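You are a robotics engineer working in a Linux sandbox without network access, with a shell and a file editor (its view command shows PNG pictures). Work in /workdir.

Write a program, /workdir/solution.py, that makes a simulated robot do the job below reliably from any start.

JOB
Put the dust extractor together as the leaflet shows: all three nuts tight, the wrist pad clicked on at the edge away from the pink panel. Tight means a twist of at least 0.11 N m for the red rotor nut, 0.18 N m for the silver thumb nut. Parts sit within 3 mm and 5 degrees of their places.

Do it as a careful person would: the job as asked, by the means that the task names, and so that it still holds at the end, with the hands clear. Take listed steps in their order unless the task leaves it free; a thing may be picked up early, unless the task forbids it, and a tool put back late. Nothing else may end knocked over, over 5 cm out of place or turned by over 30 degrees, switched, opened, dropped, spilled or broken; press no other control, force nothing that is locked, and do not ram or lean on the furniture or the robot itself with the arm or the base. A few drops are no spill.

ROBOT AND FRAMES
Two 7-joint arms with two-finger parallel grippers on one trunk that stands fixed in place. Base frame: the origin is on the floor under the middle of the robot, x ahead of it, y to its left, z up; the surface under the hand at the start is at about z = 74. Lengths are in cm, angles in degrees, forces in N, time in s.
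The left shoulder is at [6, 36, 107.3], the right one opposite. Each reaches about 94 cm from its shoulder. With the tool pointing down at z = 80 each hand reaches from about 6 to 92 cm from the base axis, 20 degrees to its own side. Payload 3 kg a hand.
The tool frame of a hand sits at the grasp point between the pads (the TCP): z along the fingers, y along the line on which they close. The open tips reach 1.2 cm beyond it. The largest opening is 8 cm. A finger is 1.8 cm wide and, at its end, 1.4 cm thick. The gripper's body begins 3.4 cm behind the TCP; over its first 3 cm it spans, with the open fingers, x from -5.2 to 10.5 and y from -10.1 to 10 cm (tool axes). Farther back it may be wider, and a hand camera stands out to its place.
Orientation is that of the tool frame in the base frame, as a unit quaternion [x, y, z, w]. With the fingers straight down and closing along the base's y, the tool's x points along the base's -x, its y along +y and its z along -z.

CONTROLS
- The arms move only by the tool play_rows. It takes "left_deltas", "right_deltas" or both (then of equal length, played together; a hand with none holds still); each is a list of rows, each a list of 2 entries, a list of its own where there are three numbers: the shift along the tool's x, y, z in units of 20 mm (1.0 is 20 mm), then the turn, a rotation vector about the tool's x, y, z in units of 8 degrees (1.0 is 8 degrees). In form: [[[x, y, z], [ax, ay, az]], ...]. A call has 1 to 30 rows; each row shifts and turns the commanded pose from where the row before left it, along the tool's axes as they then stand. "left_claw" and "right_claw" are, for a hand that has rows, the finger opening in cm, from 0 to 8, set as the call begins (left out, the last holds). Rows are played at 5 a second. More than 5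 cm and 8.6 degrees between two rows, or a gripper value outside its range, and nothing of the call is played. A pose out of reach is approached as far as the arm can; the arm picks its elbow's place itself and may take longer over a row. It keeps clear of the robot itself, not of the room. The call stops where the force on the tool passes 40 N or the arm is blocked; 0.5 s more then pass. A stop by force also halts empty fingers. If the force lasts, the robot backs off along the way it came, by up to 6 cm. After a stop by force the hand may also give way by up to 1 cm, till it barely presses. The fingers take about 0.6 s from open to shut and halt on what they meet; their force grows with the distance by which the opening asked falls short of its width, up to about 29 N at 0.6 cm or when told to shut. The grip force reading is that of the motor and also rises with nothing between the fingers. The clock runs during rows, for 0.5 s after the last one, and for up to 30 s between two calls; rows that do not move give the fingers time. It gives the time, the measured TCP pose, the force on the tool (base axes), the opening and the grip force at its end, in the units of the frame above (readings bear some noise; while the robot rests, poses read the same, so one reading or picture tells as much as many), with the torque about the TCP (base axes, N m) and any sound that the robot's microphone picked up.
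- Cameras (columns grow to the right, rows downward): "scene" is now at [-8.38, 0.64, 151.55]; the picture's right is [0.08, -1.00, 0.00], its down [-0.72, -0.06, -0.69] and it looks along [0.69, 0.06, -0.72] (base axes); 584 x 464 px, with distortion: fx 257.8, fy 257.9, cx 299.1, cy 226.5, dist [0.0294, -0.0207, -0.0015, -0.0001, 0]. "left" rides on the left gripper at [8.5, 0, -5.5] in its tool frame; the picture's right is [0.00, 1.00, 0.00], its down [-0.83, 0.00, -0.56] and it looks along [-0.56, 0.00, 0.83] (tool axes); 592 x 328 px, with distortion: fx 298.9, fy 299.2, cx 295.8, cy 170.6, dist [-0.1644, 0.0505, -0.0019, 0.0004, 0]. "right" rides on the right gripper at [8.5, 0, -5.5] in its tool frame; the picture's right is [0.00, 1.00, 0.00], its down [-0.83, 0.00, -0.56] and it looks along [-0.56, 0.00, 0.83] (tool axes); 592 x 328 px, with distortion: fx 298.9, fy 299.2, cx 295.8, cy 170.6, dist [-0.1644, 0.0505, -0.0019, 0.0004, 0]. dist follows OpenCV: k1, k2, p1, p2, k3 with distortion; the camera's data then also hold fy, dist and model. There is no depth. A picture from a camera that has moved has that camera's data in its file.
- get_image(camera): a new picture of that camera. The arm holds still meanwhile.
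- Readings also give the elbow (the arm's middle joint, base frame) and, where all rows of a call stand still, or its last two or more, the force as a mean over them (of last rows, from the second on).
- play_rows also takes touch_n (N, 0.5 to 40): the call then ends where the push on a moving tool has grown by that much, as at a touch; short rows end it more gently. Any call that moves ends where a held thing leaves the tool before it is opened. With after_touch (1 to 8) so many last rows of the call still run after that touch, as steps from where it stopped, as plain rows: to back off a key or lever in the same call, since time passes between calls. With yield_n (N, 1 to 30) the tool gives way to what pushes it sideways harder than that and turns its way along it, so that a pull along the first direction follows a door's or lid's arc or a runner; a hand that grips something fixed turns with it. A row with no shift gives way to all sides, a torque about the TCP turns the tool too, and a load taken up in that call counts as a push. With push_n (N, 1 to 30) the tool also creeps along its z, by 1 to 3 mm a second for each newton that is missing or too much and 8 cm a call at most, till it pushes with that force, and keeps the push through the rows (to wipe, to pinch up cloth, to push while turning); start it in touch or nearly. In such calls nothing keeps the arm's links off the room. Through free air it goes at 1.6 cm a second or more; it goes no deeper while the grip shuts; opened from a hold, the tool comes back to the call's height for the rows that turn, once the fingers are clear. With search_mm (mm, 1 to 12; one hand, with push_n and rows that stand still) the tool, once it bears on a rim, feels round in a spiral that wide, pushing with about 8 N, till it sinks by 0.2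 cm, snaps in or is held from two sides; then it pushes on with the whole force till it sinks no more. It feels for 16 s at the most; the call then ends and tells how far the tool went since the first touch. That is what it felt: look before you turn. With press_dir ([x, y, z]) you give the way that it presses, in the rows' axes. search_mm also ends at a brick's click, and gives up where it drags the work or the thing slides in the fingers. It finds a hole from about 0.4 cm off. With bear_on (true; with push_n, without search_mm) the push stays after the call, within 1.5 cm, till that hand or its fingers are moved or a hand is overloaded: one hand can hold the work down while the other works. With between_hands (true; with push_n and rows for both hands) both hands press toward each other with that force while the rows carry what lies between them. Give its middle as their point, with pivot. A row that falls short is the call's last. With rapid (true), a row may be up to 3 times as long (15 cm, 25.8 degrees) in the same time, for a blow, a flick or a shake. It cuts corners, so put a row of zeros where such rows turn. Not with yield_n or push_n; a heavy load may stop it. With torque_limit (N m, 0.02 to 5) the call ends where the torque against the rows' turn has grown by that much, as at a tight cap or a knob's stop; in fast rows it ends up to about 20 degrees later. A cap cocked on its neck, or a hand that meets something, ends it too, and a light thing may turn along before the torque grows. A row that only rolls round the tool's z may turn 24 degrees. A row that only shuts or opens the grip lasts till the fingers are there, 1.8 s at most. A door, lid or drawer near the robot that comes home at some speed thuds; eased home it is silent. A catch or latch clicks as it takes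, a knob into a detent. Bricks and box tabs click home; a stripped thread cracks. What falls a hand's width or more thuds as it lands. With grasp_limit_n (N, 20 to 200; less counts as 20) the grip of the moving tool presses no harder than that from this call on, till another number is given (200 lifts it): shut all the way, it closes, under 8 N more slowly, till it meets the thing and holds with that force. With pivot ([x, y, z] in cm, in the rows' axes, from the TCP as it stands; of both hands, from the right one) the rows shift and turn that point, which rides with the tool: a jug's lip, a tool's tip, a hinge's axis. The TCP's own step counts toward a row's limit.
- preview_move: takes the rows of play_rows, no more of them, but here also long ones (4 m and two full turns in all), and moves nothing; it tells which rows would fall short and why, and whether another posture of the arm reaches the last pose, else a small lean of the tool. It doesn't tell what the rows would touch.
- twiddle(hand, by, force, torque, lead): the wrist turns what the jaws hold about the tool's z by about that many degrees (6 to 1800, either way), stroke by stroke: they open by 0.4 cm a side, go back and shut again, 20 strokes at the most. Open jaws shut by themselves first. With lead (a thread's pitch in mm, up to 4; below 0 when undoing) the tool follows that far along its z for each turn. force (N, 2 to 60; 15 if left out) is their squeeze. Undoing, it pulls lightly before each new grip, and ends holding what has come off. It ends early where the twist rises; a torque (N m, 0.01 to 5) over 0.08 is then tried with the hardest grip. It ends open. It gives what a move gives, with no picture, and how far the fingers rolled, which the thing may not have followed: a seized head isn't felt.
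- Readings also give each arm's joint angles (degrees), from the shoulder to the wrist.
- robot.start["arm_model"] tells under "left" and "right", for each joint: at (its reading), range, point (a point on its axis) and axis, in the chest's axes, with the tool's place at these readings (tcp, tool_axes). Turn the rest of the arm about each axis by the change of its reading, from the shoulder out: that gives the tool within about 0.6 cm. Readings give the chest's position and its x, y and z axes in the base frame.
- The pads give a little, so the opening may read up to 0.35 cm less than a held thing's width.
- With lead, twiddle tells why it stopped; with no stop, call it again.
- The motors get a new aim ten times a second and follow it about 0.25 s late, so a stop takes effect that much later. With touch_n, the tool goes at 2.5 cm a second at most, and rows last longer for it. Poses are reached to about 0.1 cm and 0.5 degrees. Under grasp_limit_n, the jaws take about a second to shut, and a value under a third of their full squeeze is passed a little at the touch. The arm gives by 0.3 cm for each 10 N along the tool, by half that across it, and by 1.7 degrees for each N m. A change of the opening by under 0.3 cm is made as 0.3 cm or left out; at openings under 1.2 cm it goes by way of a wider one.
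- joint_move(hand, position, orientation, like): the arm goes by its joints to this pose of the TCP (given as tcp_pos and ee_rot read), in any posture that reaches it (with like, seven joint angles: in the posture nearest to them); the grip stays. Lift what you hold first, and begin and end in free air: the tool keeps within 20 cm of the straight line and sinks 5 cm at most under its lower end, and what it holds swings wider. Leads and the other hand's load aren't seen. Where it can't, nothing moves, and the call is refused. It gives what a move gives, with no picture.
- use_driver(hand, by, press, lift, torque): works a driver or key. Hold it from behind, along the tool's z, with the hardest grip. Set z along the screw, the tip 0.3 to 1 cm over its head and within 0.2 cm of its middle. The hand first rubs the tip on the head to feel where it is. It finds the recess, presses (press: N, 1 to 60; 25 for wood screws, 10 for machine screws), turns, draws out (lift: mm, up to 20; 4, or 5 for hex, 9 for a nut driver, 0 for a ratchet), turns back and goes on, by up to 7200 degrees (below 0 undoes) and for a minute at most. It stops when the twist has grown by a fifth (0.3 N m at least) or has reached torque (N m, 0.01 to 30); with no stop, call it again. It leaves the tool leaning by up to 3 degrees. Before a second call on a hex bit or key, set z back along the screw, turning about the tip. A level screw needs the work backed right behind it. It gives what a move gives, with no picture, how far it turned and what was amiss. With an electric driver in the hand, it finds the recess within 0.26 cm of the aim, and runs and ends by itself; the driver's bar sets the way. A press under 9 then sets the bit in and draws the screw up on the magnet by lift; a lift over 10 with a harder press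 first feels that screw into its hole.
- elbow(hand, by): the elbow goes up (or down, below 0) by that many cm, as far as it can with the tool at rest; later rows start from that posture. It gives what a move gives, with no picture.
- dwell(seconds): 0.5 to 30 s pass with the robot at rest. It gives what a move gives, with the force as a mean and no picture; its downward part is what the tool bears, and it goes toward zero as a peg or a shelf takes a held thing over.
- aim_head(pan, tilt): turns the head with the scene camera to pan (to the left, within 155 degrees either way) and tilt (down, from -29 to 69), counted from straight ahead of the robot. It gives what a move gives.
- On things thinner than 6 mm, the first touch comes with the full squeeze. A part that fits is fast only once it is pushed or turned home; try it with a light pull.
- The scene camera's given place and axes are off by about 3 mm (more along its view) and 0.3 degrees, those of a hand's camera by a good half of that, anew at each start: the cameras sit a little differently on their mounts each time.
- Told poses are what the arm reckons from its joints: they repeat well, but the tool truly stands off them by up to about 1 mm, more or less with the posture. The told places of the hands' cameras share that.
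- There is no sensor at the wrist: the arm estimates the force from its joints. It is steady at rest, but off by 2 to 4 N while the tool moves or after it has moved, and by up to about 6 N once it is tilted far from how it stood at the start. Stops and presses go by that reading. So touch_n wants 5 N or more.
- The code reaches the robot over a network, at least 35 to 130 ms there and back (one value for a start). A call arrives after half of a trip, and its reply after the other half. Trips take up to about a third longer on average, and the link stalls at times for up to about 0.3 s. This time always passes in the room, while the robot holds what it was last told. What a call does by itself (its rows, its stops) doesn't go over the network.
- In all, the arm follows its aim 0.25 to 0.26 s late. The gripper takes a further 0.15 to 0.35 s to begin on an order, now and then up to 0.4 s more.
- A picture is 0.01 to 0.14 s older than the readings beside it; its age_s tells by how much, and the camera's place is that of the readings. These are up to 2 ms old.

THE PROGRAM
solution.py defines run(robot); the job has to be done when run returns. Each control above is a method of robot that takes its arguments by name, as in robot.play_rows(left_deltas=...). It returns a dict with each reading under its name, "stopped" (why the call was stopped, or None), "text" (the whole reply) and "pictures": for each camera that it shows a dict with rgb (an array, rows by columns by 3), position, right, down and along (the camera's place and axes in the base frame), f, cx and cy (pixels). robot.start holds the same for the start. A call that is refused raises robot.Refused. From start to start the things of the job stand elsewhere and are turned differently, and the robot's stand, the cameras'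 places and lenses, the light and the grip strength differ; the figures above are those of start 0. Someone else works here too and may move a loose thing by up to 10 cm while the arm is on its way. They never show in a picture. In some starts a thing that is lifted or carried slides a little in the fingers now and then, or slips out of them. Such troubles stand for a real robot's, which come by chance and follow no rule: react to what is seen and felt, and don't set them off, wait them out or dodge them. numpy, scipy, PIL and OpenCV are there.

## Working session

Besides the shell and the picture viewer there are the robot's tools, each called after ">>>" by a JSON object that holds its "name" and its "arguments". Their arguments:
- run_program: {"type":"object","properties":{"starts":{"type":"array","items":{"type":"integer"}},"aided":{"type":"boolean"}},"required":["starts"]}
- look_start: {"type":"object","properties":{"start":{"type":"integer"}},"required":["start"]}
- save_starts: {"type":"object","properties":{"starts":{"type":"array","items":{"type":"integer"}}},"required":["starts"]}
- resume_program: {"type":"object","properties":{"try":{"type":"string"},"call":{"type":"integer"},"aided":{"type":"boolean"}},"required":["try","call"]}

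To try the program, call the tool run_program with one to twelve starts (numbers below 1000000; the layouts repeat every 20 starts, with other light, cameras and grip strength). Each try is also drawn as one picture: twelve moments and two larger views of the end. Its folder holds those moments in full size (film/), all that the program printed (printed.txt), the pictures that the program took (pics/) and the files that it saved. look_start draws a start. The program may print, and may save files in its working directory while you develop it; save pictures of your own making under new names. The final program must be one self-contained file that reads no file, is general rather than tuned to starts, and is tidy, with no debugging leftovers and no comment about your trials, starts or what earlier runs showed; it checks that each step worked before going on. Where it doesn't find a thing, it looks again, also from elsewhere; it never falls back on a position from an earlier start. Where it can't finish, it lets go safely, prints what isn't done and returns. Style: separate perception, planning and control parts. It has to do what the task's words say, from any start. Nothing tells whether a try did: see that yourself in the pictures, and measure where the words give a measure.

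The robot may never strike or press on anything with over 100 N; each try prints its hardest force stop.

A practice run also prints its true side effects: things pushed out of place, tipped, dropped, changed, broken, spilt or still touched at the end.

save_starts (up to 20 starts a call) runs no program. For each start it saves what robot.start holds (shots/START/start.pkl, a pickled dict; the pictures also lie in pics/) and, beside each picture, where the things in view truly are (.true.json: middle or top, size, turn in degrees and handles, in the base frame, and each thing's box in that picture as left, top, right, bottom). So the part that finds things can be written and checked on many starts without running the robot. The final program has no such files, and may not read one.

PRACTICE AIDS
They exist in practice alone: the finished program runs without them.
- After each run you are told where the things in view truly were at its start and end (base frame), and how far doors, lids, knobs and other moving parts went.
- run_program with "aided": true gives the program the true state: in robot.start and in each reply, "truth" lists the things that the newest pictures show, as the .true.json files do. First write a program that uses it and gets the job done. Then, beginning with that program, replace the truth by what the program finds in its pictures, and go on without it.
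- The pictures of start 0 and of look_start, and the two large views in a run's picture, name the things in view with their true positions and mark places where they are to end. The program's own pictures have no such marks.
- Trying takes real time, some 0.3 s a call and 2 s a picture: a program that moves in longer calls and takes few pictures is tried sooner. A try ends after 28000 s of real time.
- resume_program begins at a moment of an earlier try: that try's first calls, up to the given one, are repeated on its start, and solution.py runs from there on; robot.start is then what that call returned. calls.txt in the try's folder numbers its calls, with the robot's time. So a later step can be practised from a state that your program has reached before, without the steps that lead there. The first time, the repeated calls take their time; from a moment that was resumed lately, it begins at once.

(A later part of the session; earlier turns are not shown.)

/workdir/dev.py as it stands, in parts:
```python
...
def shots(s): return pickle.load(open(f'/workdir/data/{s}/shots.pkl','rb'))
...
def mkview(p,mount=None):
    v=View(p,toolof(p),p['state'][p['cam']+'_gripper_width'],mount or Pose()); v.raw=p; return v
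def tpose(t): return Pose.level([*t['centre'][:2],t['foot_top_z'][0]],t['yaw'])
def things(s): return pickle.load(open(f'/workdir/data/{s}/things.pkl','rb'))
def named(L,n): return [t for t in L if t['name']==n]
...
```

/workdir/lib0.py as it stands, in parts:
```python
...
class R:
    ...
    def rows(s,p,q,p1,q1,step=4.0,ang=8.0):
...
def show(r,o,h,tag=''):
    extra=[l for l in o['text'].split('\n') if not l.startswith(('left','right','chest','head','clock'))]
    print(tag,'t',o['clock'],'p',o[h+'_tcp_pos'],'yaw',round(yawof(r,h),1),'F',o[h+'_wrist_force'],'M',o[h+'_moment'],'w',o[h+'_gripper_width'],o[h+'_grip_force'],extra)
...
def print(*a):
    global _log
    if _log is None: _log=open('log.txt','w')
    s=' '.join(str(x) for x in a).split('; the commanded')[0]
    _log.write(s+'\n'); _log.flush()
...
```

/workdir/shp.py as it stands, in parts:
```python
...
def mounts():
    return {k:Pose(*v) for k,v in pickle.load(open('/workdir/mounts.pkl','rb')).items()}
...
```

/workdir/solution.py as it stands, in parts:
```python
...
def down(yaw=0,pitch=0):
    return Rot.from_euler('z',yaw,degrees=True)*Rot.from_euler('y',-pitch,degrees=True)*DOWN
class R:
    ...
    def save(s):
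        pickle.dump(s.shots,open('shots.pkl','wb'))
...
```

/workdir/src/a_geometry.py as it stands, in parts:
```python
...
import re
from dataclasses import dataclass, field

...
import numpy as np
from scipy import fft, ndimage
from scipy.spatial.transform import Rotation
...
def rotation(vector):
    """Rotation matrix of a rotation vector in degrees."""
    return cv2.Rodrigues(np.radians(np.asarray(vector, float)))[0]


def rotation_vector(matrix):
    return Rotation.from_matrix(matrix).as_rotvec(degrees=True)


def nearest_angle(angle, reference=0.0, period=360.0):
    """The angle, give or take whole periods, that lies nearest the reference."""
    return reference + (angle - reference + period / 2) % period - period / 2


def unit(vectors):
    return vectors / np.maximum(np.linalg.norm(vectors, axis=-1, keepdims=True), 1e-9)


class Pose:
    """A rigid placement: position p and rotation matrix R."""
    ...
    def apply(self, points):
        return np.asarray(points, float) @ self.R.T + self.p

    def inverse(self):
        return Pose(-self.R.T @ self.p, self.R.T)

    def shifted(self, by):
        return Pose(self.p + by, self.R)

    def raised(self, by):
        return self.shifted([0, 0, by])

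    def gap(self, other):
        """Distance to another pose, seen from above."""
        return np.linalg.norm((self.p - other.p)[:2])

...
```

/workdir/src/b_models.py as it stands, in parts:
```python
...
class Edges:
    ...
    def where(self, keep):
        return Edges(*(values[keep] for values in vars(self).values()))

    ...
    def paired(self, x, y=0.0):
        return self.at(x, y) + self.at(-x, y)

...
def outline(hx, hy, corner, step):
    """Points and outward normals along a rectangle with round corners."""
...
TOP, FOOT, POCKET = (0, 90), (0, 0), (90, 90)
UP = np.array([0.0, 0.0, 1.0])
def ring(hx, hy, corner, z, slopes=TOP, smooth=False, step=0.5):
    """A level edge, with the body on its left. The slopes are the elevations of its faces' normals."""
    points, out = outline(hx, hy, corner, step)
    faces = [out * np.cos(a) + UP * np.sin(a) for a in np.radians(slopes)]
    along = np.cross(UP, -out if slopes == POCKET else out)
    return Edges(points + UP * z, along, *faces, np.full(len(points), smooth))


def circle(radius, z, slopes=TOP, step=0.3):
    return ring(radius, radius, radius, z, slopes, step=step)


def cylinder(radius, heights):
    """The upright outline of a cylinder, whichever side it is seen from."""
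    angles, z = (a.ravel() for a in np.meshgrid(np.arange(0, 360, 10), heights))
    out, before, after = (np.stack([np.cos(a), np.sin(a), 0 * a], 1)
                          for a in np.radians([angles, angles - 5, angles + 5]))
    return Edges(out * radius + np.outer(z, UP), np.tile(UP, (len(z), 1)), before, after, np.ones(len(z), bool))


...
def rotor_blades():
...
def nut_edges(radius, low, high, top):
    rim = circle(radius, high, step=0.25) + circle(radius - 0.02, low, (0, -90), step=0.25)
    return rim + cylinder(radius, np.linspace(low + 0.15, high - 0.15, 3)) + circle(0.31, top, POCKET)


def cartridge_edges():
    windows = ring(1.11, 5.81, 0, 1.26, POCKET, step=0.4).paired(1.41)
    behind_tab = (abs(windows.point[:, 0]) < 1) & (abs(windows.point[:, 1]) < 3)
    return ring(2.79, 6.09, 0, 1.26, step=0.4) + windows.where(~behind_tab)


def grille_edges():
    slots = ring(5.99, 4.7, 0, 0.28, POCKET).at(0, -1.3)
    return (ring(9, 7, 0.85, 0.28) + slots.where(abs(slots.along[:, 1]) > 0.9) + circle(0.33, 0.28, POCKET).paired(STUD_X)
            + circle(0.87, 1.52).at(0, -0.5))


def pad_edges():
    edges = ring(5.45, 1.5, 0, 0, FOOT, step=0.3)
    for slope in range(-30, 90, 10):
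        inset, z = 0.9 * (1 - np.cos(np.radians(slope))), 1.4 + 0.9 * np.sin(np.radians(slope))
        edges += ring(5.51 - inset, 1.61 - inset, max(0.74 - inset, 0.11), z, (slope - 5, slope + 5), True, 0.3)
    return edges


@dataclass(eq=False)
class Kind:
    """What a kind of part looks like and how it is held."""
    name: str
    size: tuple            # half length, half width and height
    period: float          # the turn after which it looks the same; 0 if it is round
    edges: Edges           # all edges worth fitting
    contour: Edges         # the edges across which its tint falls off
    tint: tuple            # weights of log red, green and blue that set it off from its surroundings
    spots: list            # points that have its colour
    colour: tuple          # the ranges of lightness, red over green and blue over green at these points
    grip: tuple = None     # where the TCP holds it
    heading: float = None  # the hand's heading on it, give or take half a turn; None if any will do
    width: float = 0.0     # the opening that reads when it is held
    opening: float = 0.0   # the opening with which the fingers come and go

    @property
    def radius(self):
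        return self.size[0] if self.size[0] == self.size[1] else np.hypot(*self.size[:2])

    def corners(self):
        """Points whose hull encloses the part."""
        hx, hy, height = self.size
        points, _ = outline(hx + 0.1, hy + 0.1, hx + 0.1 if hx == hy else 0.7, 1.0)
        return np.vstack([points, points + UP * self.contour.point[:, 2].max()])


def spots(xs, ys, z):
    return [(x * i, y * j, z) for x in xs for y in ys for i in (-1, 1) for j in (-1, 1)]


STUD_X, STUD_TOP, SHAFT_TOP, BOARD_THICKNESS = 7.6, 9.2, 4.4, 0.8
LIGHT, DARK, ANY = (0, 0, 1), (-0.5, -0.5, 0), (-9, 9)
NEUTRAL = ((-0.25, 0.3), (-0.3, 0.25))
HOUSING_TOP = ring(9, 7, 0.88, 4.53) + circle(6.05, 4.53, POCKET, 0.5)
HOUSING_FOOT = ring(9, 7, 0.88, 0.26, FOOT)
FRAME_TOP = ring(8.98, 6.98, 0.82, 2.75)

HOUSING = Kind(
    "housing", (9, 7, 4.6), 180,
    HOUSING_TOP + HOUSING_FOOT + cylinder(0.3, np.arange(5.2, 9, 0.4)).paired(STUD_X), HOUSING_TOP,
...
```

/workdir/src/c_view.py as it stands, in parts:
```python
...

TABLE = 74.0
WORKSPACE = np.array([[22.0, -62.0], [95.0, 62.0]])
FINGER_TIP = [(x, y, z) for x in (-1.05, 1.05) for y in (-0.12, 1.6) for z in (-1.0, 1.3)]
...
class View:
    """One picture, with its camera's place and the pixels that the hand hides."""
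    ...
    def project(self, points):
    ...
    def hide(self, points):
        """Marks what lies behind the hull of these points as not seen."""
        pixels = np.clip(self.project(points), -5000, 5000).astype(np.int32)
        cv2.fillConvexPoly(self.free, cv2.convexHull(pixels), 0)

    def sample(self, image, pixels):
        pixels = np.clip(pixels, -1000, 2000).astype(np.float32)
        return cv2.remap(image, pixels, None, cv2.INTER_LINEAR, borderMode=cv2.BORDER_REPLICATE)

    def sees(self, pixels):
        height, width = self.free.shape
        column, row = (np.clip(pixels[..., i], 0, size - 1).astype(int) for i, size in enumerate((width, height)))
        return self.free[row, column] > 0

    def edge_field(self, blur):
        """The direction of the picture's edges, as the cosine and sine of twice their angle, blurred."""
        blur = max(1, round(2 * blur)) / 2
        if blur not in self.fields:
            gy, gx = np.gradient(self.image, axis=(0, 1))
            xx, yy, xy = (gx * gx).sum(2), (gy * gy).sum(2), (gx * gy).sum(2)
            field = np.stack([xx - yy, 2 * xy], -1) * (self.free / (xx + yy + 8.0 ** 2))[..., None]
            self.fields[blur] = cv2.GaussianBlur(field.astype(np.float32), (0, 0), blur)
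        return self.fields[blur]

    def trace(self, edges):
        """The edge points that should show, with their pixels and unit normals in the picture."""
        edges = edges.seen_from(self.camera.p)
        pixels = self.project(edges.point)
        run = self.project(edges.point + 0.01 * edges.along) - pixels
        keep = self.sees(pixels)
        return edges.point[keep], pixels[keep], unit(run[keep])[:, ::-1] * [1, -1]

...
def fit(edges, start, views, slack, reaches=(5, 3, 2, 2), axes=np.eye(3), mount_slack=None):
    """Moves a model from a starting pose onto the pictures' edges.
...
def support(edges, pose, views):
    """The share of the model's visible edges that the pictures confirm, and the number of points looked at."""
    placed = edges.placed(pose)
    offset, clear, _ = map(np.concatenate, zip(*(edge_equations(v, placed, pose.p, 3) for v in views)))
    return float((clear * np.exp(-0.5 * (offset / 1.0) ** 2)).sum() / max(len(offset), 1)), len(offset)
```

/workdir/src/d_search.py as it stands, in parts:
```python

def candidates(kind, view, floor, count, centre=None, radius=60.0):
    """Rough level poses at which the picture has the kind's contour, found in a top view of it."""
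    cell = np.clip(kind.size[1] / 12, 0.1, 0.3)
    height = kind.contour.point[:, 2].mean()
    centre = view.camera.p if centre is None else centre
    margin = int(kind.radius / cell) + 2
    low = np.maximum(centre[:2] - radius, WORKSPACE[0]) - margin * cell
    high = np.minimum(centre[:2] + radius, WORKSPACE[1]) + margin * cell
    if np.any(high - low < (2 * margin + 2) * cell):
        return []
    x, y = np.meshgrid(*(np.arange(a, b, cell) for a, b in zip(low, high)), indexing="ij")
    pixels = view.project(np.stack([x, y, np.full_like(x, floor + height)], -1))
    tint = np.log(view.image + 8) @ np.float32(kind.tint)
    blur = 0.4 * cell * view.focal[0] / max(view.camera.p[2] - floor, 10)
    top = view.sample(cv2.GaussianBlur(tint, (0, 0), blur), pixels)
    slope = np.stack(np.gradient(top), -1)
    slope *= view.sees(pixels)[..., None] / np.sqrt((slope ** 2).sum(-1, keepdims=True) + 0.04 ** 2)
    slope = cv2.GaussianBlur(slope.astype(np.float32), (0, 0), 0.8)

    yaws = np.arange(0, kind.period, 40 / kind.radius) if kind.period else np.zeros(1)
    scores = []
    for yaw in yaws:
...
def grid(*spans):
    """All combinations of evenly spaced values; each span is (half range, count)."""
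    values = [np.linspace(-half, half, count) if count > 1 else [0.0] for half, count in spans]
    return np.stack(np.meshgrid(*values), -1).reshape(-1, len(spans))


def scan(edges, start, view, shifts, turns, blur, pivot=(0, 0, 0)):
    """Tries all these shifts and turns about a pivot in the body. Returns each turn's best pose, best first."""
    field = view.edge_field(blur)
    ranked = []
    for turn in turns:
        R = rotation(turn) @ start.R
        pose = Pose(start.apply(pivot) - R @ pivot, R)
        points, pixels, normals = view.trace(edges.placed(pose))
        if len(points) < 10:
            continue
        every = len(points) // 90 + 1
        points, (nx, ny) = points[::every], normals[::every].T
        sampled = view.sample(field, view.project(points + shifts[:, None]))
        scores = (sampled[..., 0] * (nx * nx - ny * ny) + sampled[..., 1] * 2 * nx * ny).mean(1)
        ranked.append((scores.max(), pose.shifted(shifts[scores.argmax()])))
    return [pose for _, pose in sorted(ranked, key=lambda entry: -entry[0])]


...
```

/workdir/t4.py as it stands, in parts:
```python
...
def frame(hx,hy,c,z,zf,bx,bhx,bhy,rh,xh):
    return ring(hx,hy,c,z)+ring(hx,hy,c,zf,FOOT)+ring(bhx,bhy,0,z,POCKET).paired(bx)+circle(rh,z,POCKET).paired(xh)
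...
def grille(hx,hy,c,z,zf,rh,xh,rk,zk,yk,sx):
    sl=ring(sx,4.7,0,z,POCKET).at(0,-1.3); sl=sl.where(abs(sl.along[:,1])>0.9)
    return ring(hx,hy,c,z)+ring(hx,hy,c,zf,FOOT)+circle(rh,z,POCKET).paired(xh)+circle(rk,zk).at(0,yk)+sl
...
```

```bash
cd /workdir; export OMP_NUM_THREADS=1 OPENBLAS_NUM_THREADS=1
python3 - <<'E'
import re
p='src/b_models.py'; s=open(p).read()
a=s.index('@dataclass(eq=False)\nclass Kind')
s=s[:a]+'''@dataclass(eq=False)
class Kind:
    """What a kind of part looks like and how it is held."""
    name: str
    size: tuple            # half length, half width and height
    period: float          # the turn after which its edges look the same; 0 if it is round
    edges: Edges           # all edges worth fitting
    contour: Edges         # the edges across which its tint falls off
    tint: tuple            # weights of log red, green and blue that set it off from its surroundings
    spots: list            # points that have its colour
    colour: tuple          # the ranges of lightness, red over green and blue over green at these points
    grip: tuple = None     # where the TCP holds it
    headings: tuple = ()   # the hand's headings on it, give or take half a turn; none if any will do
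    width: float = 0.0     # the opening that reads when it is held
    opening: float = 0.0   # the opening with which the fingers come and go

    @property
    def round(self):
        return self.size[0] == self.size[1]

    @property
    def radius(self):
        return self.size[0] if self.round else np.hypot(*self.size[:2])


@dataclass(eq=False)
class Part:
    kind: Kind
    pose: Pose

    @property
    def centre(self):
        return self.pose.apply(UP * self.kind.size[2] / 2)

    def footprint(self, margin=0.0):
        hx, hy = np.add(self.kind.size[:2], margin)
        return self.pose.apply(outline(hx, hy, hx if self.kind.round else 0.7, 1.0)[0])

    def hull(self):
        foot = self.footprint(0.1)
        return np.vstack([foot, foot + self.pose.R[:, 2] * self.kind.size[2]])

    def distance(self, points):
        """From these points to the box or cylinder around the part; below zero inside it."""
        hx, hy, height = self.kind.size
        corner = hx if self.kind.round else 0.0
        local = self.pose.inverse().apply(points)
        out = abs(local[..., :2]) - [hx - corner, hy - corner]
        aside = np.linalg.norm(np.maximum(out, 0), axis=-1) + np.minimum(out.max(-1), 0) - corner
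        return np.maximum(aside, local[..., 2] - height)


def spots(xs, ys, z):
    return [(x * i, y * j, z) for x in xs for y in ys for i in (-1, 1) for j in (-1, 1)]


def board(name, half_width):
    rim = ring(16.5, half_width, 0, BOARD_THICKNESS, step=0.8)
    wood = (ANY, (0.15, 0.8), (-1.5, -0.3))
    return Kind(name, (16.5, half_width, BOARD_THICKNESS), 180, rim, rim, (1, 0, -1),
                spots((2, 8, 15.5), (half_width - 1,), BOARD_THICKNESS), wood)


STUD_X, BOARD_THICKNESS = 7.6, 0.8
LIGHT, DARK, MAGENTA = (0, 0, 1), (-1, 0, 0.4), (1, -2, 1)
ANY, NEUTRAL = (-9, 9), ((-0.25, 0.3), (-0.3, 0.25))
HOUSING_TOP = ring(9, 7, 0.88, 4.53) + circle(6.05, 4.53, POCKET, 0.5)
HOUSING_SIDES = ring(9, 7, 0.88, 0.26, FOOT) + cylinder(0.3, np.arange(5.2, 9, 0.4)).paired(STUD_X)
FRAME_BAYS = ring(2.91, 6.2, 0, 2.75, POCKET).paired(3.31) + circle(0.35, 2.75, POCKET).paired(STUD_X)

BOARDS = [board("rotor board", 11), board("filter board", 12)]
HOUSING = Kind(
    "housing", (9, 7, 9.3), 180, HOUSING_TOP + HOUSING_SIDES, HOUSING_TOP,
    LIGHT, spots((5.5, 7.5), (4, 6), 4.53), ((-0.2, 9), *NEUTRAL), (0, 0, 4.2), (), 0.55, 2.5)
ROTOR = Kind(
    "rotor", (5.6, 5.6, 1.9), 360 / 7, rotor_blades() + circle(1.7, 1.89) + circle(0.32, 1.89, POCKET), rotor_blades(),
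    DARK, spots((0.5, 1), (0.5, 1), 1.89), ((-9, -0.45), ANY, ANY), (0, 0, 2.35), (), 3.3, 5.0)
RED_NUT = Kind(
    "red nut", (1.25, 1.25, 1.1), 0, nut_edges(1.245, 0.27, 1.03, 1.11), circle(1.245, 0.8),
    (1, -1, 0), spots((0.4, 0.7), (0.4, 0.7), 1.05), (ANY, (0.7, 9), (-0.2, 0.9)), (0, 0, 1.35), (), 2.38, 4.0)
SILVER_NUT = Kind(
    "silver nut", (1.3, 1.3, 1.3), 0, nut_edges(1.3, 0.44, 1.23, 1.31),
    circle(1.3, 1.23) + circle(0.31, 1.3, POCKET, 0.06),
    LIGHT, spots((0.4, 0.7), (0.4, 0.7), 1.25), ((-0.8, 9), *NEUTRAL), (0, 0, 1.45), (), 2.47, 4.0)
FRAME = Kind(
    "frame", (9, 7, 2.8), 180, ring(8.98, 6.98, 0.82, 2.75) + ring(8.98, 6.98, 0.82, 0, FOOT) + FRAME_BAYS,
    ring(9.2, 7.2, 0.9, 1.6),
    DARK, spots((7, 8.3), (2, 4, 6), 2.75), ((-9, -0.1), *NEUTRAL), (0, 0, 2.2), (90,), 0.77, 2.6)
CARTRIDGE = Kind(
    "cartridge", (2.8, 6.1, 2.4), 180, cartridge_edges() + ring(2.79, 6.09, 0, 0, FOOT, step=0.4), cartridge_edges(),
    (-1, 0, 1), spots((0.1, 2.65), (4, 5), 1.26), (ANY, (-9, -0.15), (0.05, 9)), (0, 0, 2.65), (90,), 0.53, 2.0)
GRILLE = Kind(
    "grille", (9, 7, 1.6), 180, grille_edges(), ring(9, 7, 0.85, 0.28),
    MAGENTA, spots((7, 8.3), (2, 4, 6), 0.28), ((-0.35, 9), (0.08, 0.6), (-0.3, 0.15)),
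    (0, -0.5, 1.65), (90, 65, 115), 1.71, 3.4)
PAD = Kind(
    "wrist pad", (5.5, 1.6, 2.3), 180, pad_edges(), ring(5.4, 1.55, 0.7, 1.6, step=0.3),
    MAGENTA, spots((1, 3, 4.7), (0.5,), 2.3), (ANY, (0.3, 1.2), (0.25, 1.2)), (0, 0, 1.5), (0,), 3.15, 4.7)
'''
open(p,'w').write(s)
p='src/d_search.py'; s=open(p).read()
a=s.index('def scan(')
s=s[:a]+'''def scan(edges, start, views, shifts, turns, blur, pivot=(0, 0, 0)):
    """Tries all these shifts and turns about a pivot in the body. Returns each turn's best pose, best first."""
    fields = [view.edge_field(blur * view.scale_at(start.p)) for view in views]
    ranked = []
    for turn in turns:
        R = rotation(turn) @ start.R
        pose = Pose(start.apply(pivot) - R @ pivot, R)
        placed = edges.placed(pose)
        total, count = np.zeros(len(shifts)), 10
        for view, edge_field in zip(views, fields):
            points, _, normals = view.trace(placed)
            if len(points):
                every = len(points) // 90 + 1
                nx, ny = normals[::every].T
                sampled = view.sample(edge_field, view.project(points[::every] + shifts[:, None]))
                total += every * (sampled[..., 0] @ (nx * nx - ny * ny) + sampled[..., 1] @ (2 * nx * ny))
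                count += len(points)
        ranked.append((total.max() / count, pose.shifted(shifts[total.argmax()])))
    return [pose for _, pose in sorted(ranked, key=lambda entry: -entry[0])]


def colour_match(kind, pose, view):
    """The share of the kind's spots in view that have its colour. A nut must also show its dark bore."""
    colours = view.colours(pose.apply(kind.spots))
    if len(colours) == 0:
        return 0.0
    low, high = np.array(kind.colour).T
    off = np.maximum(np.maximum(low - colours, colours - high), 0).sum(1)
    if not kind.period and unit(view.camera.p - pose.p) @ pose.R[:, 2] > 0.6:
        bore = view.colours(pose.apply([UP * (kind.size[2] - 0.05)]))
        off += max(0.3 - np.median(colours[:, 0]) + bore[0, 0], 0) if len(bore) else 0.3
    return min(1.0, np.exp(-(off / 0.2) ** 2).mean() / 0.8)


def merit(kind, pose, views):
    """How sure it is that such a part lies at this pose, from 0 to 1, going by the two best views."""
    merits = []
    for view in views:
        share, points = support(kind.edges, pose, [view])
        merits.append(share * colour_match(kind, pose, view) * min(1.0, points / 40))
    return np.mean(sorted(merits)[-2:])


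NUT_LEANS = [(0, 0, 0)] + [lean * np.array([np.cos(a), np.sin(a), 0])
                           for lean, count in ((22, 8), (44, 14)) for a in np.arange(count) * 2 * np.pi / count]


def settle(kind, rough, views, depth):
    """Turns a rough pose from the first view, which may be too high by depth, into a fitted one, with its merit."""
    views = views[:1] + [view for view in views[1:] if view.shows(Part(kind, rough)) > 0.6]
    towards = views[0].camera.p - rough.p
    if kind.period:
        yaws = grid((0, 1), (0, 1), (25 / kind.radius, 5))
        rough = scan(kind.edges, rough, views[:1], grid((0.75, 7), (0.75, 7), (0, 1)), yaws, 0.12)[0]
        shifts, turns, slack, tries = grid((0.2, 5), (0.2, 5), (0, 1)), yaws / 2, (0.5, 0.5, 0.4, 3, 3, 3), 1
    else:
        shifts, turns, slack, tries = grid((0.6, 9), (0.6, 9), (0, 1)), NUT_LEANS, (0.5, 0.5, 0.2, 10, 10, 0.01), 2
    shifts = np.vstack([shifts - drop * towards / towards[2] for drop in np.arange(0, depth + 0.01, 0.4)])
    starts = scan(kind.edges, rough, views, shifts, turns, 0.06, UP * kind.size[2] / 2)[:tries]
    fits = [fit(kind.edges, start, views, slack, (4, 3, 2, 2)) for start in starts]
    return max(((merit(kind, pose, views), pose) for pose in fits), key=lambda entry: entry[0])


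def distinct(sightings):
    """The sightings, as merit and part, best first and without repeats of one part."""
    kept = []
    for sighting in sorted(sightings, key=lambda entry: -entry[0]):
        if all(other.distance([sighting[1].centre])[0] > 0.3 for _, other in kept):
            kept.append(sighting)
    return kept


def find(kind, views, floor, depth=0.0, centre=None, radius=45.0):
    """Parts of this kind that rest at the floor's height or up to depth lower, as merit and part, best first."""
    sightings = []
    for first in views:
        ordered = [first] + [view for view in views if view is not first]
        for rough in candidates(kind, first, floor, 3 if kind.period else 10, centre, radius):
            known = any(sure > 0.6 and part.pose.gap(rough) < 1 for sure, part in sightings)
            if not known and colour_match(kind, rough, first) > 0.02:
                sure, pose = settle(kind, rough, ordered, depth)
                sightings.append((sure, Part(kind, pose)))
    return distinct(sightings)
'''
s=s.replace("""    blur = 0.4 * cell * view.focal[0] / max(view.camera.p[2] - floor, 10)""","""    blur = 0.4 * cell * view.focal[0] / max(view.camera.p[2] - floor, 10)""")
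open(p,'w').write(s)
p='src/c_view.py'; s=open(p).read()
s=s.replace('''    def edge_field(self, blur):''','''    def shows(self, part):
        """The share of a part's outline that is in view."""
        return self.sees(self.project(part.hull())).mean()

    def scale_at(self, point):
        """Pixels to the cm."""
        return self.focal[0] / np.linalg.norm(self.camera.p - point)

    def colours(self, points):
        """Lightness, red over green and blue over green, as logarithms, at those of the points that show."""
        pixels = self.project(points)
        red, green, blue = np.log(self.sample(self.image, pixels[None])[0] + 8)[self.sees(pixels)].T
        return np.stack([(red + green + blue) / 3 - self.lightness, red - green, blue - green], 1)

    def edge_field(self, blur):''')
s=s.replace('''            field = np.stack([xx - yy, 2 * xy], -1) * (self.free / (xx + yy + 8.0 ** 2))[..., None]
            self.fields[blur] = cv2.GaussianBlur(field.astype(np.float32), (0, 0), blur)''','''            doubled = np.stack([xx - yy, 2 * xy], -1) * (self.free / (xx + yy + 8.0 ** 2))[..., None]
            self.fields[blur] = cv2.GaussianBlur(doubled.astype(np.float32), (0, 0), blur)''')
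open(p,'w').write(s)
E
cat > t6.py <<'E'
from shp import *
import time
K={'extractor housing':HOUSING,'extractor rotor':ROTOR,'red rotor nut':RED_NUT,'silver thumb nut':SILVER_NUT,'filter frame':FRAME,'filter cartridge':CARTRIDGE,'extractor grille':GRILLE,'wrist pad':PAD,'rotor board':BOARDS[0],'filter board':BOARDS[1]}
names=sys.argv[1].split(','); M=mounts()
for name,kind in K.items():
    if not any(n in name for n in names): continue
    t0=time.time(); rows=[]; fps=[]
    for s in range(20):
        S=shots(s); T=named(things(s),name); res=[]
        for idx in ((0,2),(1,3)):
            V=[mkview(S[i],M[s,S[i]['cam']]) for i in idx]
            res+=find(kind,V,74.0) if kind is HOUSING or kind in BOARDS else find(kind,V,74.8,0.8)
        res=distinct(res)
        for t in T:
            yw=t['yaw']+(90 if kind in BOARDS else 0)
            hit=[r for r in res if np.linalg.norm(r[1].centre[:2]-t['centre'][:2])<0.9 and (not kind.period or abs(nearest_angle(r[1].pose.yaw-yw,0,kind.period))<5)]
            if hit:
                m,p=hit[0]; rows.append((round(m,2),s,round(np.linalg.norm(p.centre[:2]-t['centre'][:2]),2),round(p.pose.tilt),t['tilt']))
            else: rows.append((0,s,0,0,t['tilt']))
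        for m,p in res:
            if all(np.linalg.norm(p.centre[:2]-t['centre'][:2])>0.9 for t in T): fps.append((round(m,2),s,np.round(p.pose.p,0).tolist()))
    print(name,'%.1fs/start'%((time.time()-t0)/20),'median',np.median([r[0] for r in rows]),'maxerr',max(r[2] for r in rows),'tilterr',max(abs(r[3]-r[4]) for r in rows if r[0]))
    print('  worst',[tuple(map(float,r)) for r in sorted(rows)[:5]]); print('  false',[(float(a),b,c) for a,b,c in sorted(fps)[::-1][:4]])
E
python3 t6.py housing,frame,pad,board,silver > o1.txt 2>&1 & python3 t6.py "extractor rotor,red,cartr,grille" > o2.txt 2>&1; wait; cat o1.txt o2.txt
```

```text
extractor housing 2.4s/start median 0.86 maxerr 0.21 tilterr 0
  worst [(0.77, 3.0, 0.06, 0.0, 0.0), (0.82, 2.0, 0.19, 0.0, 0.0), (0.82, 11.0, 0.09, 0.0, 0.0), (0.83, 17.0, 0.06, 0.0, 0.0), (0.84, 1.0, 0.14, 0.0, 0.0)]
  false [(0.42, 10, [80.0, -33.0, 73.0]), (0.38, 18, [71.0, -34.0, 73.0]), (0.38, 14, [52.0, -28.0, 74.0]), (0.38, 6, [52.0, -14.0, 74.0])]
silver thumb nut 2.4s/start median 0.79 maxerr 0.84 tilterr 29
  worst [(0.0, 3.0, 0.0, 0.0, 51.0), (0.51, 11.0, 0.3, 37.0, 47.0), (0.65, 0.0, 0.84, 29.0, 0.0), (0.67, 16.0, 0.13, 17.0, 0.0), (0.74, 0.0, 0.65, 29.0, 0.0)]
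  false [(0.81, 7, [54.0, -21.0, 74.0]), (0.79, 9, [63.0, -18.0, 75.0]), (0.77, 9, [67.0, -13.0, 74.0]), (0.76, 8, [47.0, -12.0, 74.0])]
filter frame 1.8s/start median 0.84 maxerr 0.25 tilterr 1
  worst [(0.79, 1.0, 0.07, 0.0, 0.0), (0.8, 0.0, 0.25, 0.0, 0.0), (0.8, 6.0, 0.06, 0.0, 0.0), (0.8, 15.0, 0.04, 1.0, 0.0), (0.8, 16.0, 0.1, 1.0, 0.0)]
  false [(0.57, 19, [56.0, -28.0, 73.0]), (0.52, 18, [51.0, -28.0, 73.0]), (0.51, 9, [62.0, -21.0, 74.0]), (0.5, 15, [51.0, -28.0, 74.0])]
wrist pad 3.7s/start median 0.725 maxerr 0.86 tilterr 15
  worst [(0.0, 10.0, 0.0, 0.0, 0.0), (0.0, 11.0, 0.0, 0.0, 0.0), (0.5, 13.0, 0.58, 2.0, 0.0), (0.6, 18.0, 0.75, 2.0, 0.0), (0.61, 3.0, 0.86, 1.0, 0.0)]
  false [(0.65, 11, [64.0, -46.0, 74.0]), (0.62, 10, [62.0, -45.0, 74.0]), (0.37, 1, [73.0, -59.0, 74.0]), (0.36, 19, [74.0, -59.0, 74.0])]
rotor board 3.0s/start median 0.675 maxerr 0.84 tilterr 2
  worst [(0.0, 0.0, 0.0, 0.0, 0.0), (0.0, 2.0, 0.0, 0.0, 0.0), (0.0, 14.0, 0.0, 0.0, 0.0), (0.59, 5.0, 0.07, 0.0, 0.0), (0.62, 1.0, 0.06, 0.0, 0.0)]
  false [(0.84, 8, [51.0, -22.0, 74.0]), (0.82, 14, [52.0, 18.0, 74.0]), (0.81, 9, [72.0, -23.0, 74.0]), (0.76, 11, [28.0, 48.0, 74.0])]
filter board 2.9s/start median 0.69 maxerr 0.47 tilterr 2
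  worst [(0.0, 16.0, 0.0, 0.0, 0.0), (0.51, 15.0, 0.1, 1.0, 0.0), (0.53, 12.0, 0.2, 1.0, 0.0), (0.58, 3.0, 0.26, 1.0, 0.0), (0.59, 17.0, 0.21, 2.0, 0.0)]
  false [(0.83, 10, [71.0, 22.0, 74.0]), (0.82, 17, [66.0, 20.0, 74.0]), (0.81, 14, [52.0, 19.0, 74.0]), (0.75, 16, [56.0, -24.0, 74.0])]
extractor rotor 1.3s/start median 0.735 maxerr 0.2 tilterr 1
  worst [(0.67, 0.0, 0.18, 0.0, 0.0), (0.67, 12.0, 0.15, 0.0, 0.0), (0.69, 4.0, 0.05, 0.0, 0.0), (0.69, 15.0, 0.11, 0.0, 0.0), (0.7, 1.0, 0.13, 0.0, 0.0)]
  false [(0.24, 15, [52.0, -22.0, 74.0]), (0.23, 18, [68.0, 15.0, 75.0]), (0.23, 14, [78.0, 13.0, 74.0]), (0.23, 9, [62.0, -14.0, 74.0])]
red rotor nut 0.8s/start median 0.8 maxerr 0.39 tilterr 19
  worst [(0.51, 8.0, 0.39, 42.0, 43.0), (0.52, 18.0, 0.13, 44.0, 45.0), (0.65, 7.0, 0.11, 37.0, 38.0), (0.75, 0.0, 0.24, 3.0, 0.0), (0.75, 1.0, 0.05, 3.0, 0.0)]
  false [(0.34, 1, [75.0, -61.0, 75.0]), (0.22, 12, [70.0, -61.0, 75.0]), (0.2, 18, [70.0, -61.0, 75.0]), (0.17, 13, [60.0, -61.0, 75.0])]
filter cartridge 1.4s/start median 0.855 maxerr 0.41 tilterr 7
  worst [(0.0, 14.0, 0.0, 0.0, 0.0), (0.73, 9.0, 0.11, 2.0, 0.0), (0.74, 11.0, 0.34, 4.0, 0.0), (0.75, 10.0, 0.26, 3.0, 0.0), (0.76, 7.0, 0.41, 5.0, 0.0)]
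  false [(0.87, 14, [56.0, -26.0, 74.0]), (0.21, 0, [51.0, -14.0, 74.0]), (0.14, 0, [69.0, 32.0, 74.0]), (0.12, 5, [70.0, 27.0, 75.0])]
extractor grille 1.7s/start median 0.8 maxerr 0.66 tilterr 1
  worst [(0.73, 17.0, 0.04, 0.0, 0.0), (0.74, 3.0, 0.19, 0.0, 0.0), (0.76, 11.0, 0.18, 0.0, 0.0), (0.76, 18.0, 0.09, 1.0, 0.0), (0.77, 1.0, 0.09, 0.0, 0.0)]
  false [(0.49, 5, [58.0, -30.0, 75.0]), (0.48, 6, [54.0, -40.0, 75.0]), (0.47, 16, [65.0, 30.0, 75.0]), (0.45, 14, [53.0, -40.0, 75.0])]
```

```bash
cd /workdir; export OMP_NUM_THREADS=1 OPENBLAS_NUM_THREADS=1
python3 - <<'E'
p='src/b_models.py'; s=open(p).read()
a=s.index('    @property\n    def round(self):'); b=s.index('def spots(')
s=s[:a]+'''    @property
    def radius(self):
        return self.size[0] if self.size[0] == self.size[1] else np.hypot(*self.size[:2])


class Block:
    """A box, or a cylinder if it is as long as it is wide, of a half length, half width and height."""

    def __init__(self, size, pose):
        self.size, self.pose = size, pose
        self.corner = size[0] if size[0] == size[1] else 0.7

    @property
    def centre(self):
        return self.pose.apply(UP * self.size[2] / 2)

    def footprint(self):
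        return self.pose.apply(outline(self.size[0] + 0.1, self.size[1] + 0.1, self.corner + 0.1, 1.0)[0])

    def hull(self):
        foot = self.footprint()
        return np.vstack([foot, foot + self.pose.R[:, 2] * self.size[2]])

    def aside(self, points):
        """How far these points lie outside its footprint; below zero inside."""
        out = abs(self.pose.inverse().apply(points)[..., :2]) - self.size[:2] + self.corner
        return np.linalg.norm(np.maximum(out, 0), axis=-1) + np.minimum(out.max(-1), 0) - self.corner

    def distance(self, points):
        return np.maximum(self.aside(points), self.pose.inverse().apply(points)[..., 2] - self.size[2])


class Part(Block):
    def __init__(self, kind, pose):
        super().__init__(kind.size, pose)
        self.kind = kind


'''+s[b:]
a=s.index('def board('); b=s.index('STUD_X, BOARD')
s=s[:a]+s[b:]
s=s.replace('BOARDS = [board("rotor board", 11), board("filter board", 12)]\n','')
s=s.replace('STUD_X, BOARD_THICKNESS = 7.6, 0.8\n','STUD_X = 7.6\n')
s=s.replace('''    grip: tuple = None     # where the TCP holds it
    headings: tuple = ()   # the hand's headings on it, give or take half a turn; none if any will do
    width: float = 0.0     # the opening that reads when it is held
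    opening: float = 0.0   # the opening with which the fingers come and go
''','''    grip: tuple            # where the TCP holds it
    headings: tuple        # the hand's headings on it, give or take half a turn; none if any will do
    width: float           # the opening that reads when it is held
    opening: float         # the opening with which the fingers come and go
''')
open(p,'w').write(s)
p='src/c_view.py'; s=open(p).read()
s=s.replace('TABLE = 74.0\n','TABLE, BOARD_TOP = 74.0, 74.8\n')
s=s.replace('''        cv2.fillConvexPoly(self.free, cv2.convexHull(pixels), 0)
''','''        cv2.fillConvexPoly(self.free, cv2.convexHull(pixels), 0)
        self.fields = {}
''')
open(p,'w').write(s)
p='src/d_search.py'; s=open(p).read()
s=s.replace("if all(other.distance([sighting[1].centre])[0] > 0.3 for _, other in kept):","if all(other.aside(sighting[1].centre) > 0.3 for _, other in kept):")
s=s.replace('''def find(kind, views, floor, depth=0.0, centre=None, radius=45.0):
    """Parts of this kind that rest at the floor's height or up to depth lower, as merit and part, best first."""''','''def find(kind, views, floor=BOARD_TOP, depth=BOARD_TOP - TABLE, centre=None, radius=45.0):
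    """Parts of this kind that rest at the floor's height or up to depth lower, as merit and part, best first."""''')
s=s.replace('''    return distinct(sightings)
''','''    return [sighting for sighting in distinct(sightings) if sighting[0] > LIKELY]
''')
s=s.replace('NUT_LEANS = [','LIKELY = 0.4\nNUT_LEANS = [')
s=s.replace('def candidates(kind, view, floor, count, centre=None, radius=60.0):','def candidates(kind, view, floor, count, centre, radius):')
open(p,'w').write(s)
E
cat > src/e_scene.py <<'E'


def find_loose(kinds, surveys):
    """The likeliest parts for this list of kinds. A survey holds the views of one camera."""
    parts = []
    for kind in sorted(set(kinds), key=lambda kind: (-kind.radius, kind.name)):
        sightings = distinct([sighting for views in surveys for sighting in find(kind, views)])
        for _, part in sightings[:kinds.count(kind)]:
            parts.append(part)
            for view in sum(surveys, []):
                view.hide(part.hull())
    return parts


def find_boards(views, parts):
    """The two largest patches of wood, joined across the parts that lie on them."""
    x, y = np.meshgrid(*(np.arange(low, high, 0.5) for low, high in WORKSPACE.T), indexing="ij")
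    cells = np.stack([x, y, np.full_like(x, BOARD_TOP)], -1)
    wood = np.zeros(x.shape, bool)
    for view in views:
        pixels = view.project(cells)
        red, green, blue = np.moveaxis(np.log(view.sample(view.image, pixels) + 8), -1, 0)
        wood |= view.in_picture(pixels) & (red - green > 0.12) & (blue - green < -0.35)
    wood = ndimage.binary_opening(wood, iterations=2)
    labels, _ = ndimage.label(np.any([wood] + [part.aside(cells) < 2 for part in parts], 0))
    boards = []
    for label in np.argsort(np.bincount(labels[wood]))[::-1][:2]:
        patch = cells[wood & (labels == label)][:, :2].astype(np.float32)
        if len(patch) > 300:
            middle, (length, width), yaw = cv2.minAreaRect(patch)
            boards.append(Block((length / 2 + 0.25, width / 2 + 0.25, BOARD_TOP - TABLE), Pose.level((*middle, TABLE), yaw)))
    return boards


def track(edges, expected, view, slack, shifts, turns, axes=np.eye(3), pivot=(0, 0, 0)):
    """Fits a model that should be near a known pose. Returns the pose and the share of its edges that agree."""
    starts = [expected, scan(edges, expected, [view], shifts @ axes.T, turns @ axes.T, 0.1, pivot)[0]]
    near, far = (fit(edges, start, [view], slack, (6, 4, 3, 2, 2), axes) for start in starts)
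    shares = [support(edges, pose, [view])[0] for pose in (near, far)]
    return (far, shares[1]) if shares[1] > shares[0] + 0.1 else (near, shares[0])


def track_level(kind, expected, view):
    """The same for a part that lies level at a known height."""
    return track(kind.edges, expected, view, (0.3, 0.3, 0.1, 0.1, 0.1, 1),
                 grid((0.9, 13), (0.9, 13), (0, 1)), grid((0, 1), (0, 1), (4.5, 7)))


def track_held(kind, expected, view):
    """The same for a part between the fingers, which can slide along the pads and swing between them."""
    twist = (4, 3) if kind is GRILLE else (0, 1)
    return track(kind.edges, expected, view, (0.3, 0.1, 0.3, 0.5, 2, 1),
                 grid((1, 11), (0, 1), (0.6, 7)), grid((0, 1), (18, 13), twist),
                 view.tool.R, expected.inverse().apply(view.tool.p))


def calibrate(kind, pose, views):
    """The camera's true seat on the hand, from views of one part all round; None if they disagree."""
    pose = fit(kind.edges, pose, views, (1, 1, 0.01, 0.01, 0.01, 3), (8, 5, 3, 2, 2), mount_slack=[0.2] * 6)
    if min(support(kind.edges, pose, [view])[0] for view in views) < 0.5:
        return None
    return views[0].told.inverse() @ views[0].camera


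def shows_pink_panel(housing, view):
    """Whether the housing's wall on its -y side is the pink one."""
    colours = view.colours(housing.apply(grid((5, 11), (0, 1), (0.6, 3)) + [0, -7, 2.3]))
    return np.median(colours[:, 1] + colours[:, 2]) > 0.25


def with_pegs_ahead(grille, view):
    """The grille's pose, turned so that the plain edge with the pegs is on its +y side."""
    across = grid((2.5, 60), (0, 1), (0, 1))
    bands = [view.colours(grille.apply(across + [0, y, 0.28]))[:, 0] for y in (-4.7, 4.7)]
    slotted, plain = (abs(np.diff(band)).mean() if len(band) > 20 else 0.08 for band in bands)
    return grille if slotted > plain else grille @ HALF_TURN
E
cat > src/f_plan.py <<'E'


# ----------------------------------------------------------------------------
# Planning
# ----------------------------------------------------------------------------

@dataclass(eq=False)
class Step:
    """One part's way into the extractor. Places are in the housing's frame, with the pink panel on its -y side."""
    kind: Kind
    seat: tuple          # where its underside ends up
    entry: float         # the height at which it meets its shaft, studs, bay or pegs
    rest: float          # the height at which a light push ends
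    twist: float = 0.0   # the twist that a nut needs

    def place(self, housing):
        return housing @ Pose(self.seat)


STAND = Step(HOUSING, (0, 0, 0), 0, 0)
LEAFLET = [
    Step(ROTOR, (0, 0, 1.4), 4.6, 1.4),
    Step(RED_NUT, (0, 0, 3.3), 4.4, 3.95, 0.11),
    Step(FRAME, (0, 0, 4.6), 9.2, 4.6),
    Step(CARTRIDGE, (3.3, 0, 4.9), 7.4, 4.9),
    Step(CARTRIDGE, (-3.3, 0, 4.9), 7.4, 4.9),
    Step(GRILLE, (0, 0, 7.4), 9.2, 7.4),
    Step(SILVER_NUT, (STUD_X, 0, 7.7), 9.2, 8.3, 0.18),
    Step(SILVER_NUT, (-STUD_X, 0, 7.7), 9.2, 8.3, 0.18),
    Step(PAD, (0, 5.2, 7.7), 8.5, 7.85),
]

DOWN = rotation([0, 180, 0])
CARRY_HEIGHT = 84.4   # of a carried part's underside: just over the studs
REACH = 77.0          # from the shoulder, seen from above
HAND_RADIUS = 11.4
STEEP = 15.0          # a nut that leans more than this is laid flat first
# Places of the left camera, and its angle under the horizon, for the first survey and for those that follow.
VIEWPOINTS = [[(42, 22, 113, 80), (52, 30, 113, 80), (61, 20, 113, 74)],
              [(46, 36, 106, 80), (58, 34, 108, 74), (58, 8, 108, 74), (46, 8, 106, 80)]]


def hand_pose(p, heading):
    """The tool pointing down. At heading 0 its camera is on the robot's side."""
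    return Pose(p, rotation([0, 0, heading]) @ DOWN)


def heading_of(tool):
    return Pose(R=tool.R @ DOWN).yaw


def hand_points(opening):
    """Points on the fingertips and on the underside of the gripper's body and camera, in the tool frame."""
    tip = grid((0.9, 3), (0.75, 2), (0, 1)) + [0, opening / 2 + 0.75, 1.2]
    body = outline(4.6, 10.1, 1.5, 2.0)[0] + [-0.6, 0, -3.4]
    camera = outline(3.5, 4.0, 1.0, 2.0)[0] + [7.0, 0, -3.4]
    return np.vstack([tip, tip * [1, -1, 1]]), np.vstack([body, camera])


@dataclass(eq=False)
class Arm:
    """Where an arm reaches and how far its wrist rolls."""
    side: str
    shoulder: np.ndarray
    roll_range: np.ndarray

    @property
    def sign(self):
        return 1 if self.side == "left" else -1

    def reach_to(self, points):
        return np.linalg.norm((points - self.shoulder)[..., :2], axis=-1)

    def bearing(self, p):
        return np.degrees(np.arctan2(p[1] - self.shoulder[1], p[0] - self.shoulder[0]))

    def headings(self, p, margin=15.0):
        """The lowest and the highest heading that the hand can take there."""
        return np.sort(self.bearing(p) + self.sign * self.roll_range) + [margin, -margin]

    def heading(self, tool):
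        """A pose's heading, counted the way that the wrist can turn to it."""
        return nearest_angle(heading_of(tool), self.headings(tool.p).mean())

    def strain(self, tool):
        low, high = self.headings(tool.p)
        heading = self.heading(tool)
        return abs(heading - self.bearing(tool.p)) + (0 if low < heading < high else 1000)

    def over(self, p, z, turn=0.0):
        """The hand above a place, or as near to it as it reaches, turned that far from its easiest heading."""
        way = (p - self.shoulder) * min(1.0, REACH / self.reach_to(p))
        return hand_pose([*(self.shoulder + way)[:2], z], self.bearing(p) + turn)

    def rest_pose(self):
        return hand_pose([48, self.shoulder[1], 100], 0)

    def viewpoints(self, count):
        """Hand poses for a survey, after that many earlier ones."""
        for x, y, z, elevation in VIEWPOINTS[count % len(VIEWPOINTS)]:
            R = rotation([0, elevation - 55.8, 0]) @ DOWN
            yield Pose([x, self.sign * y, z] - R @ [8.5, 0, -5.5], R)

    def free_headings(self, housing, p):
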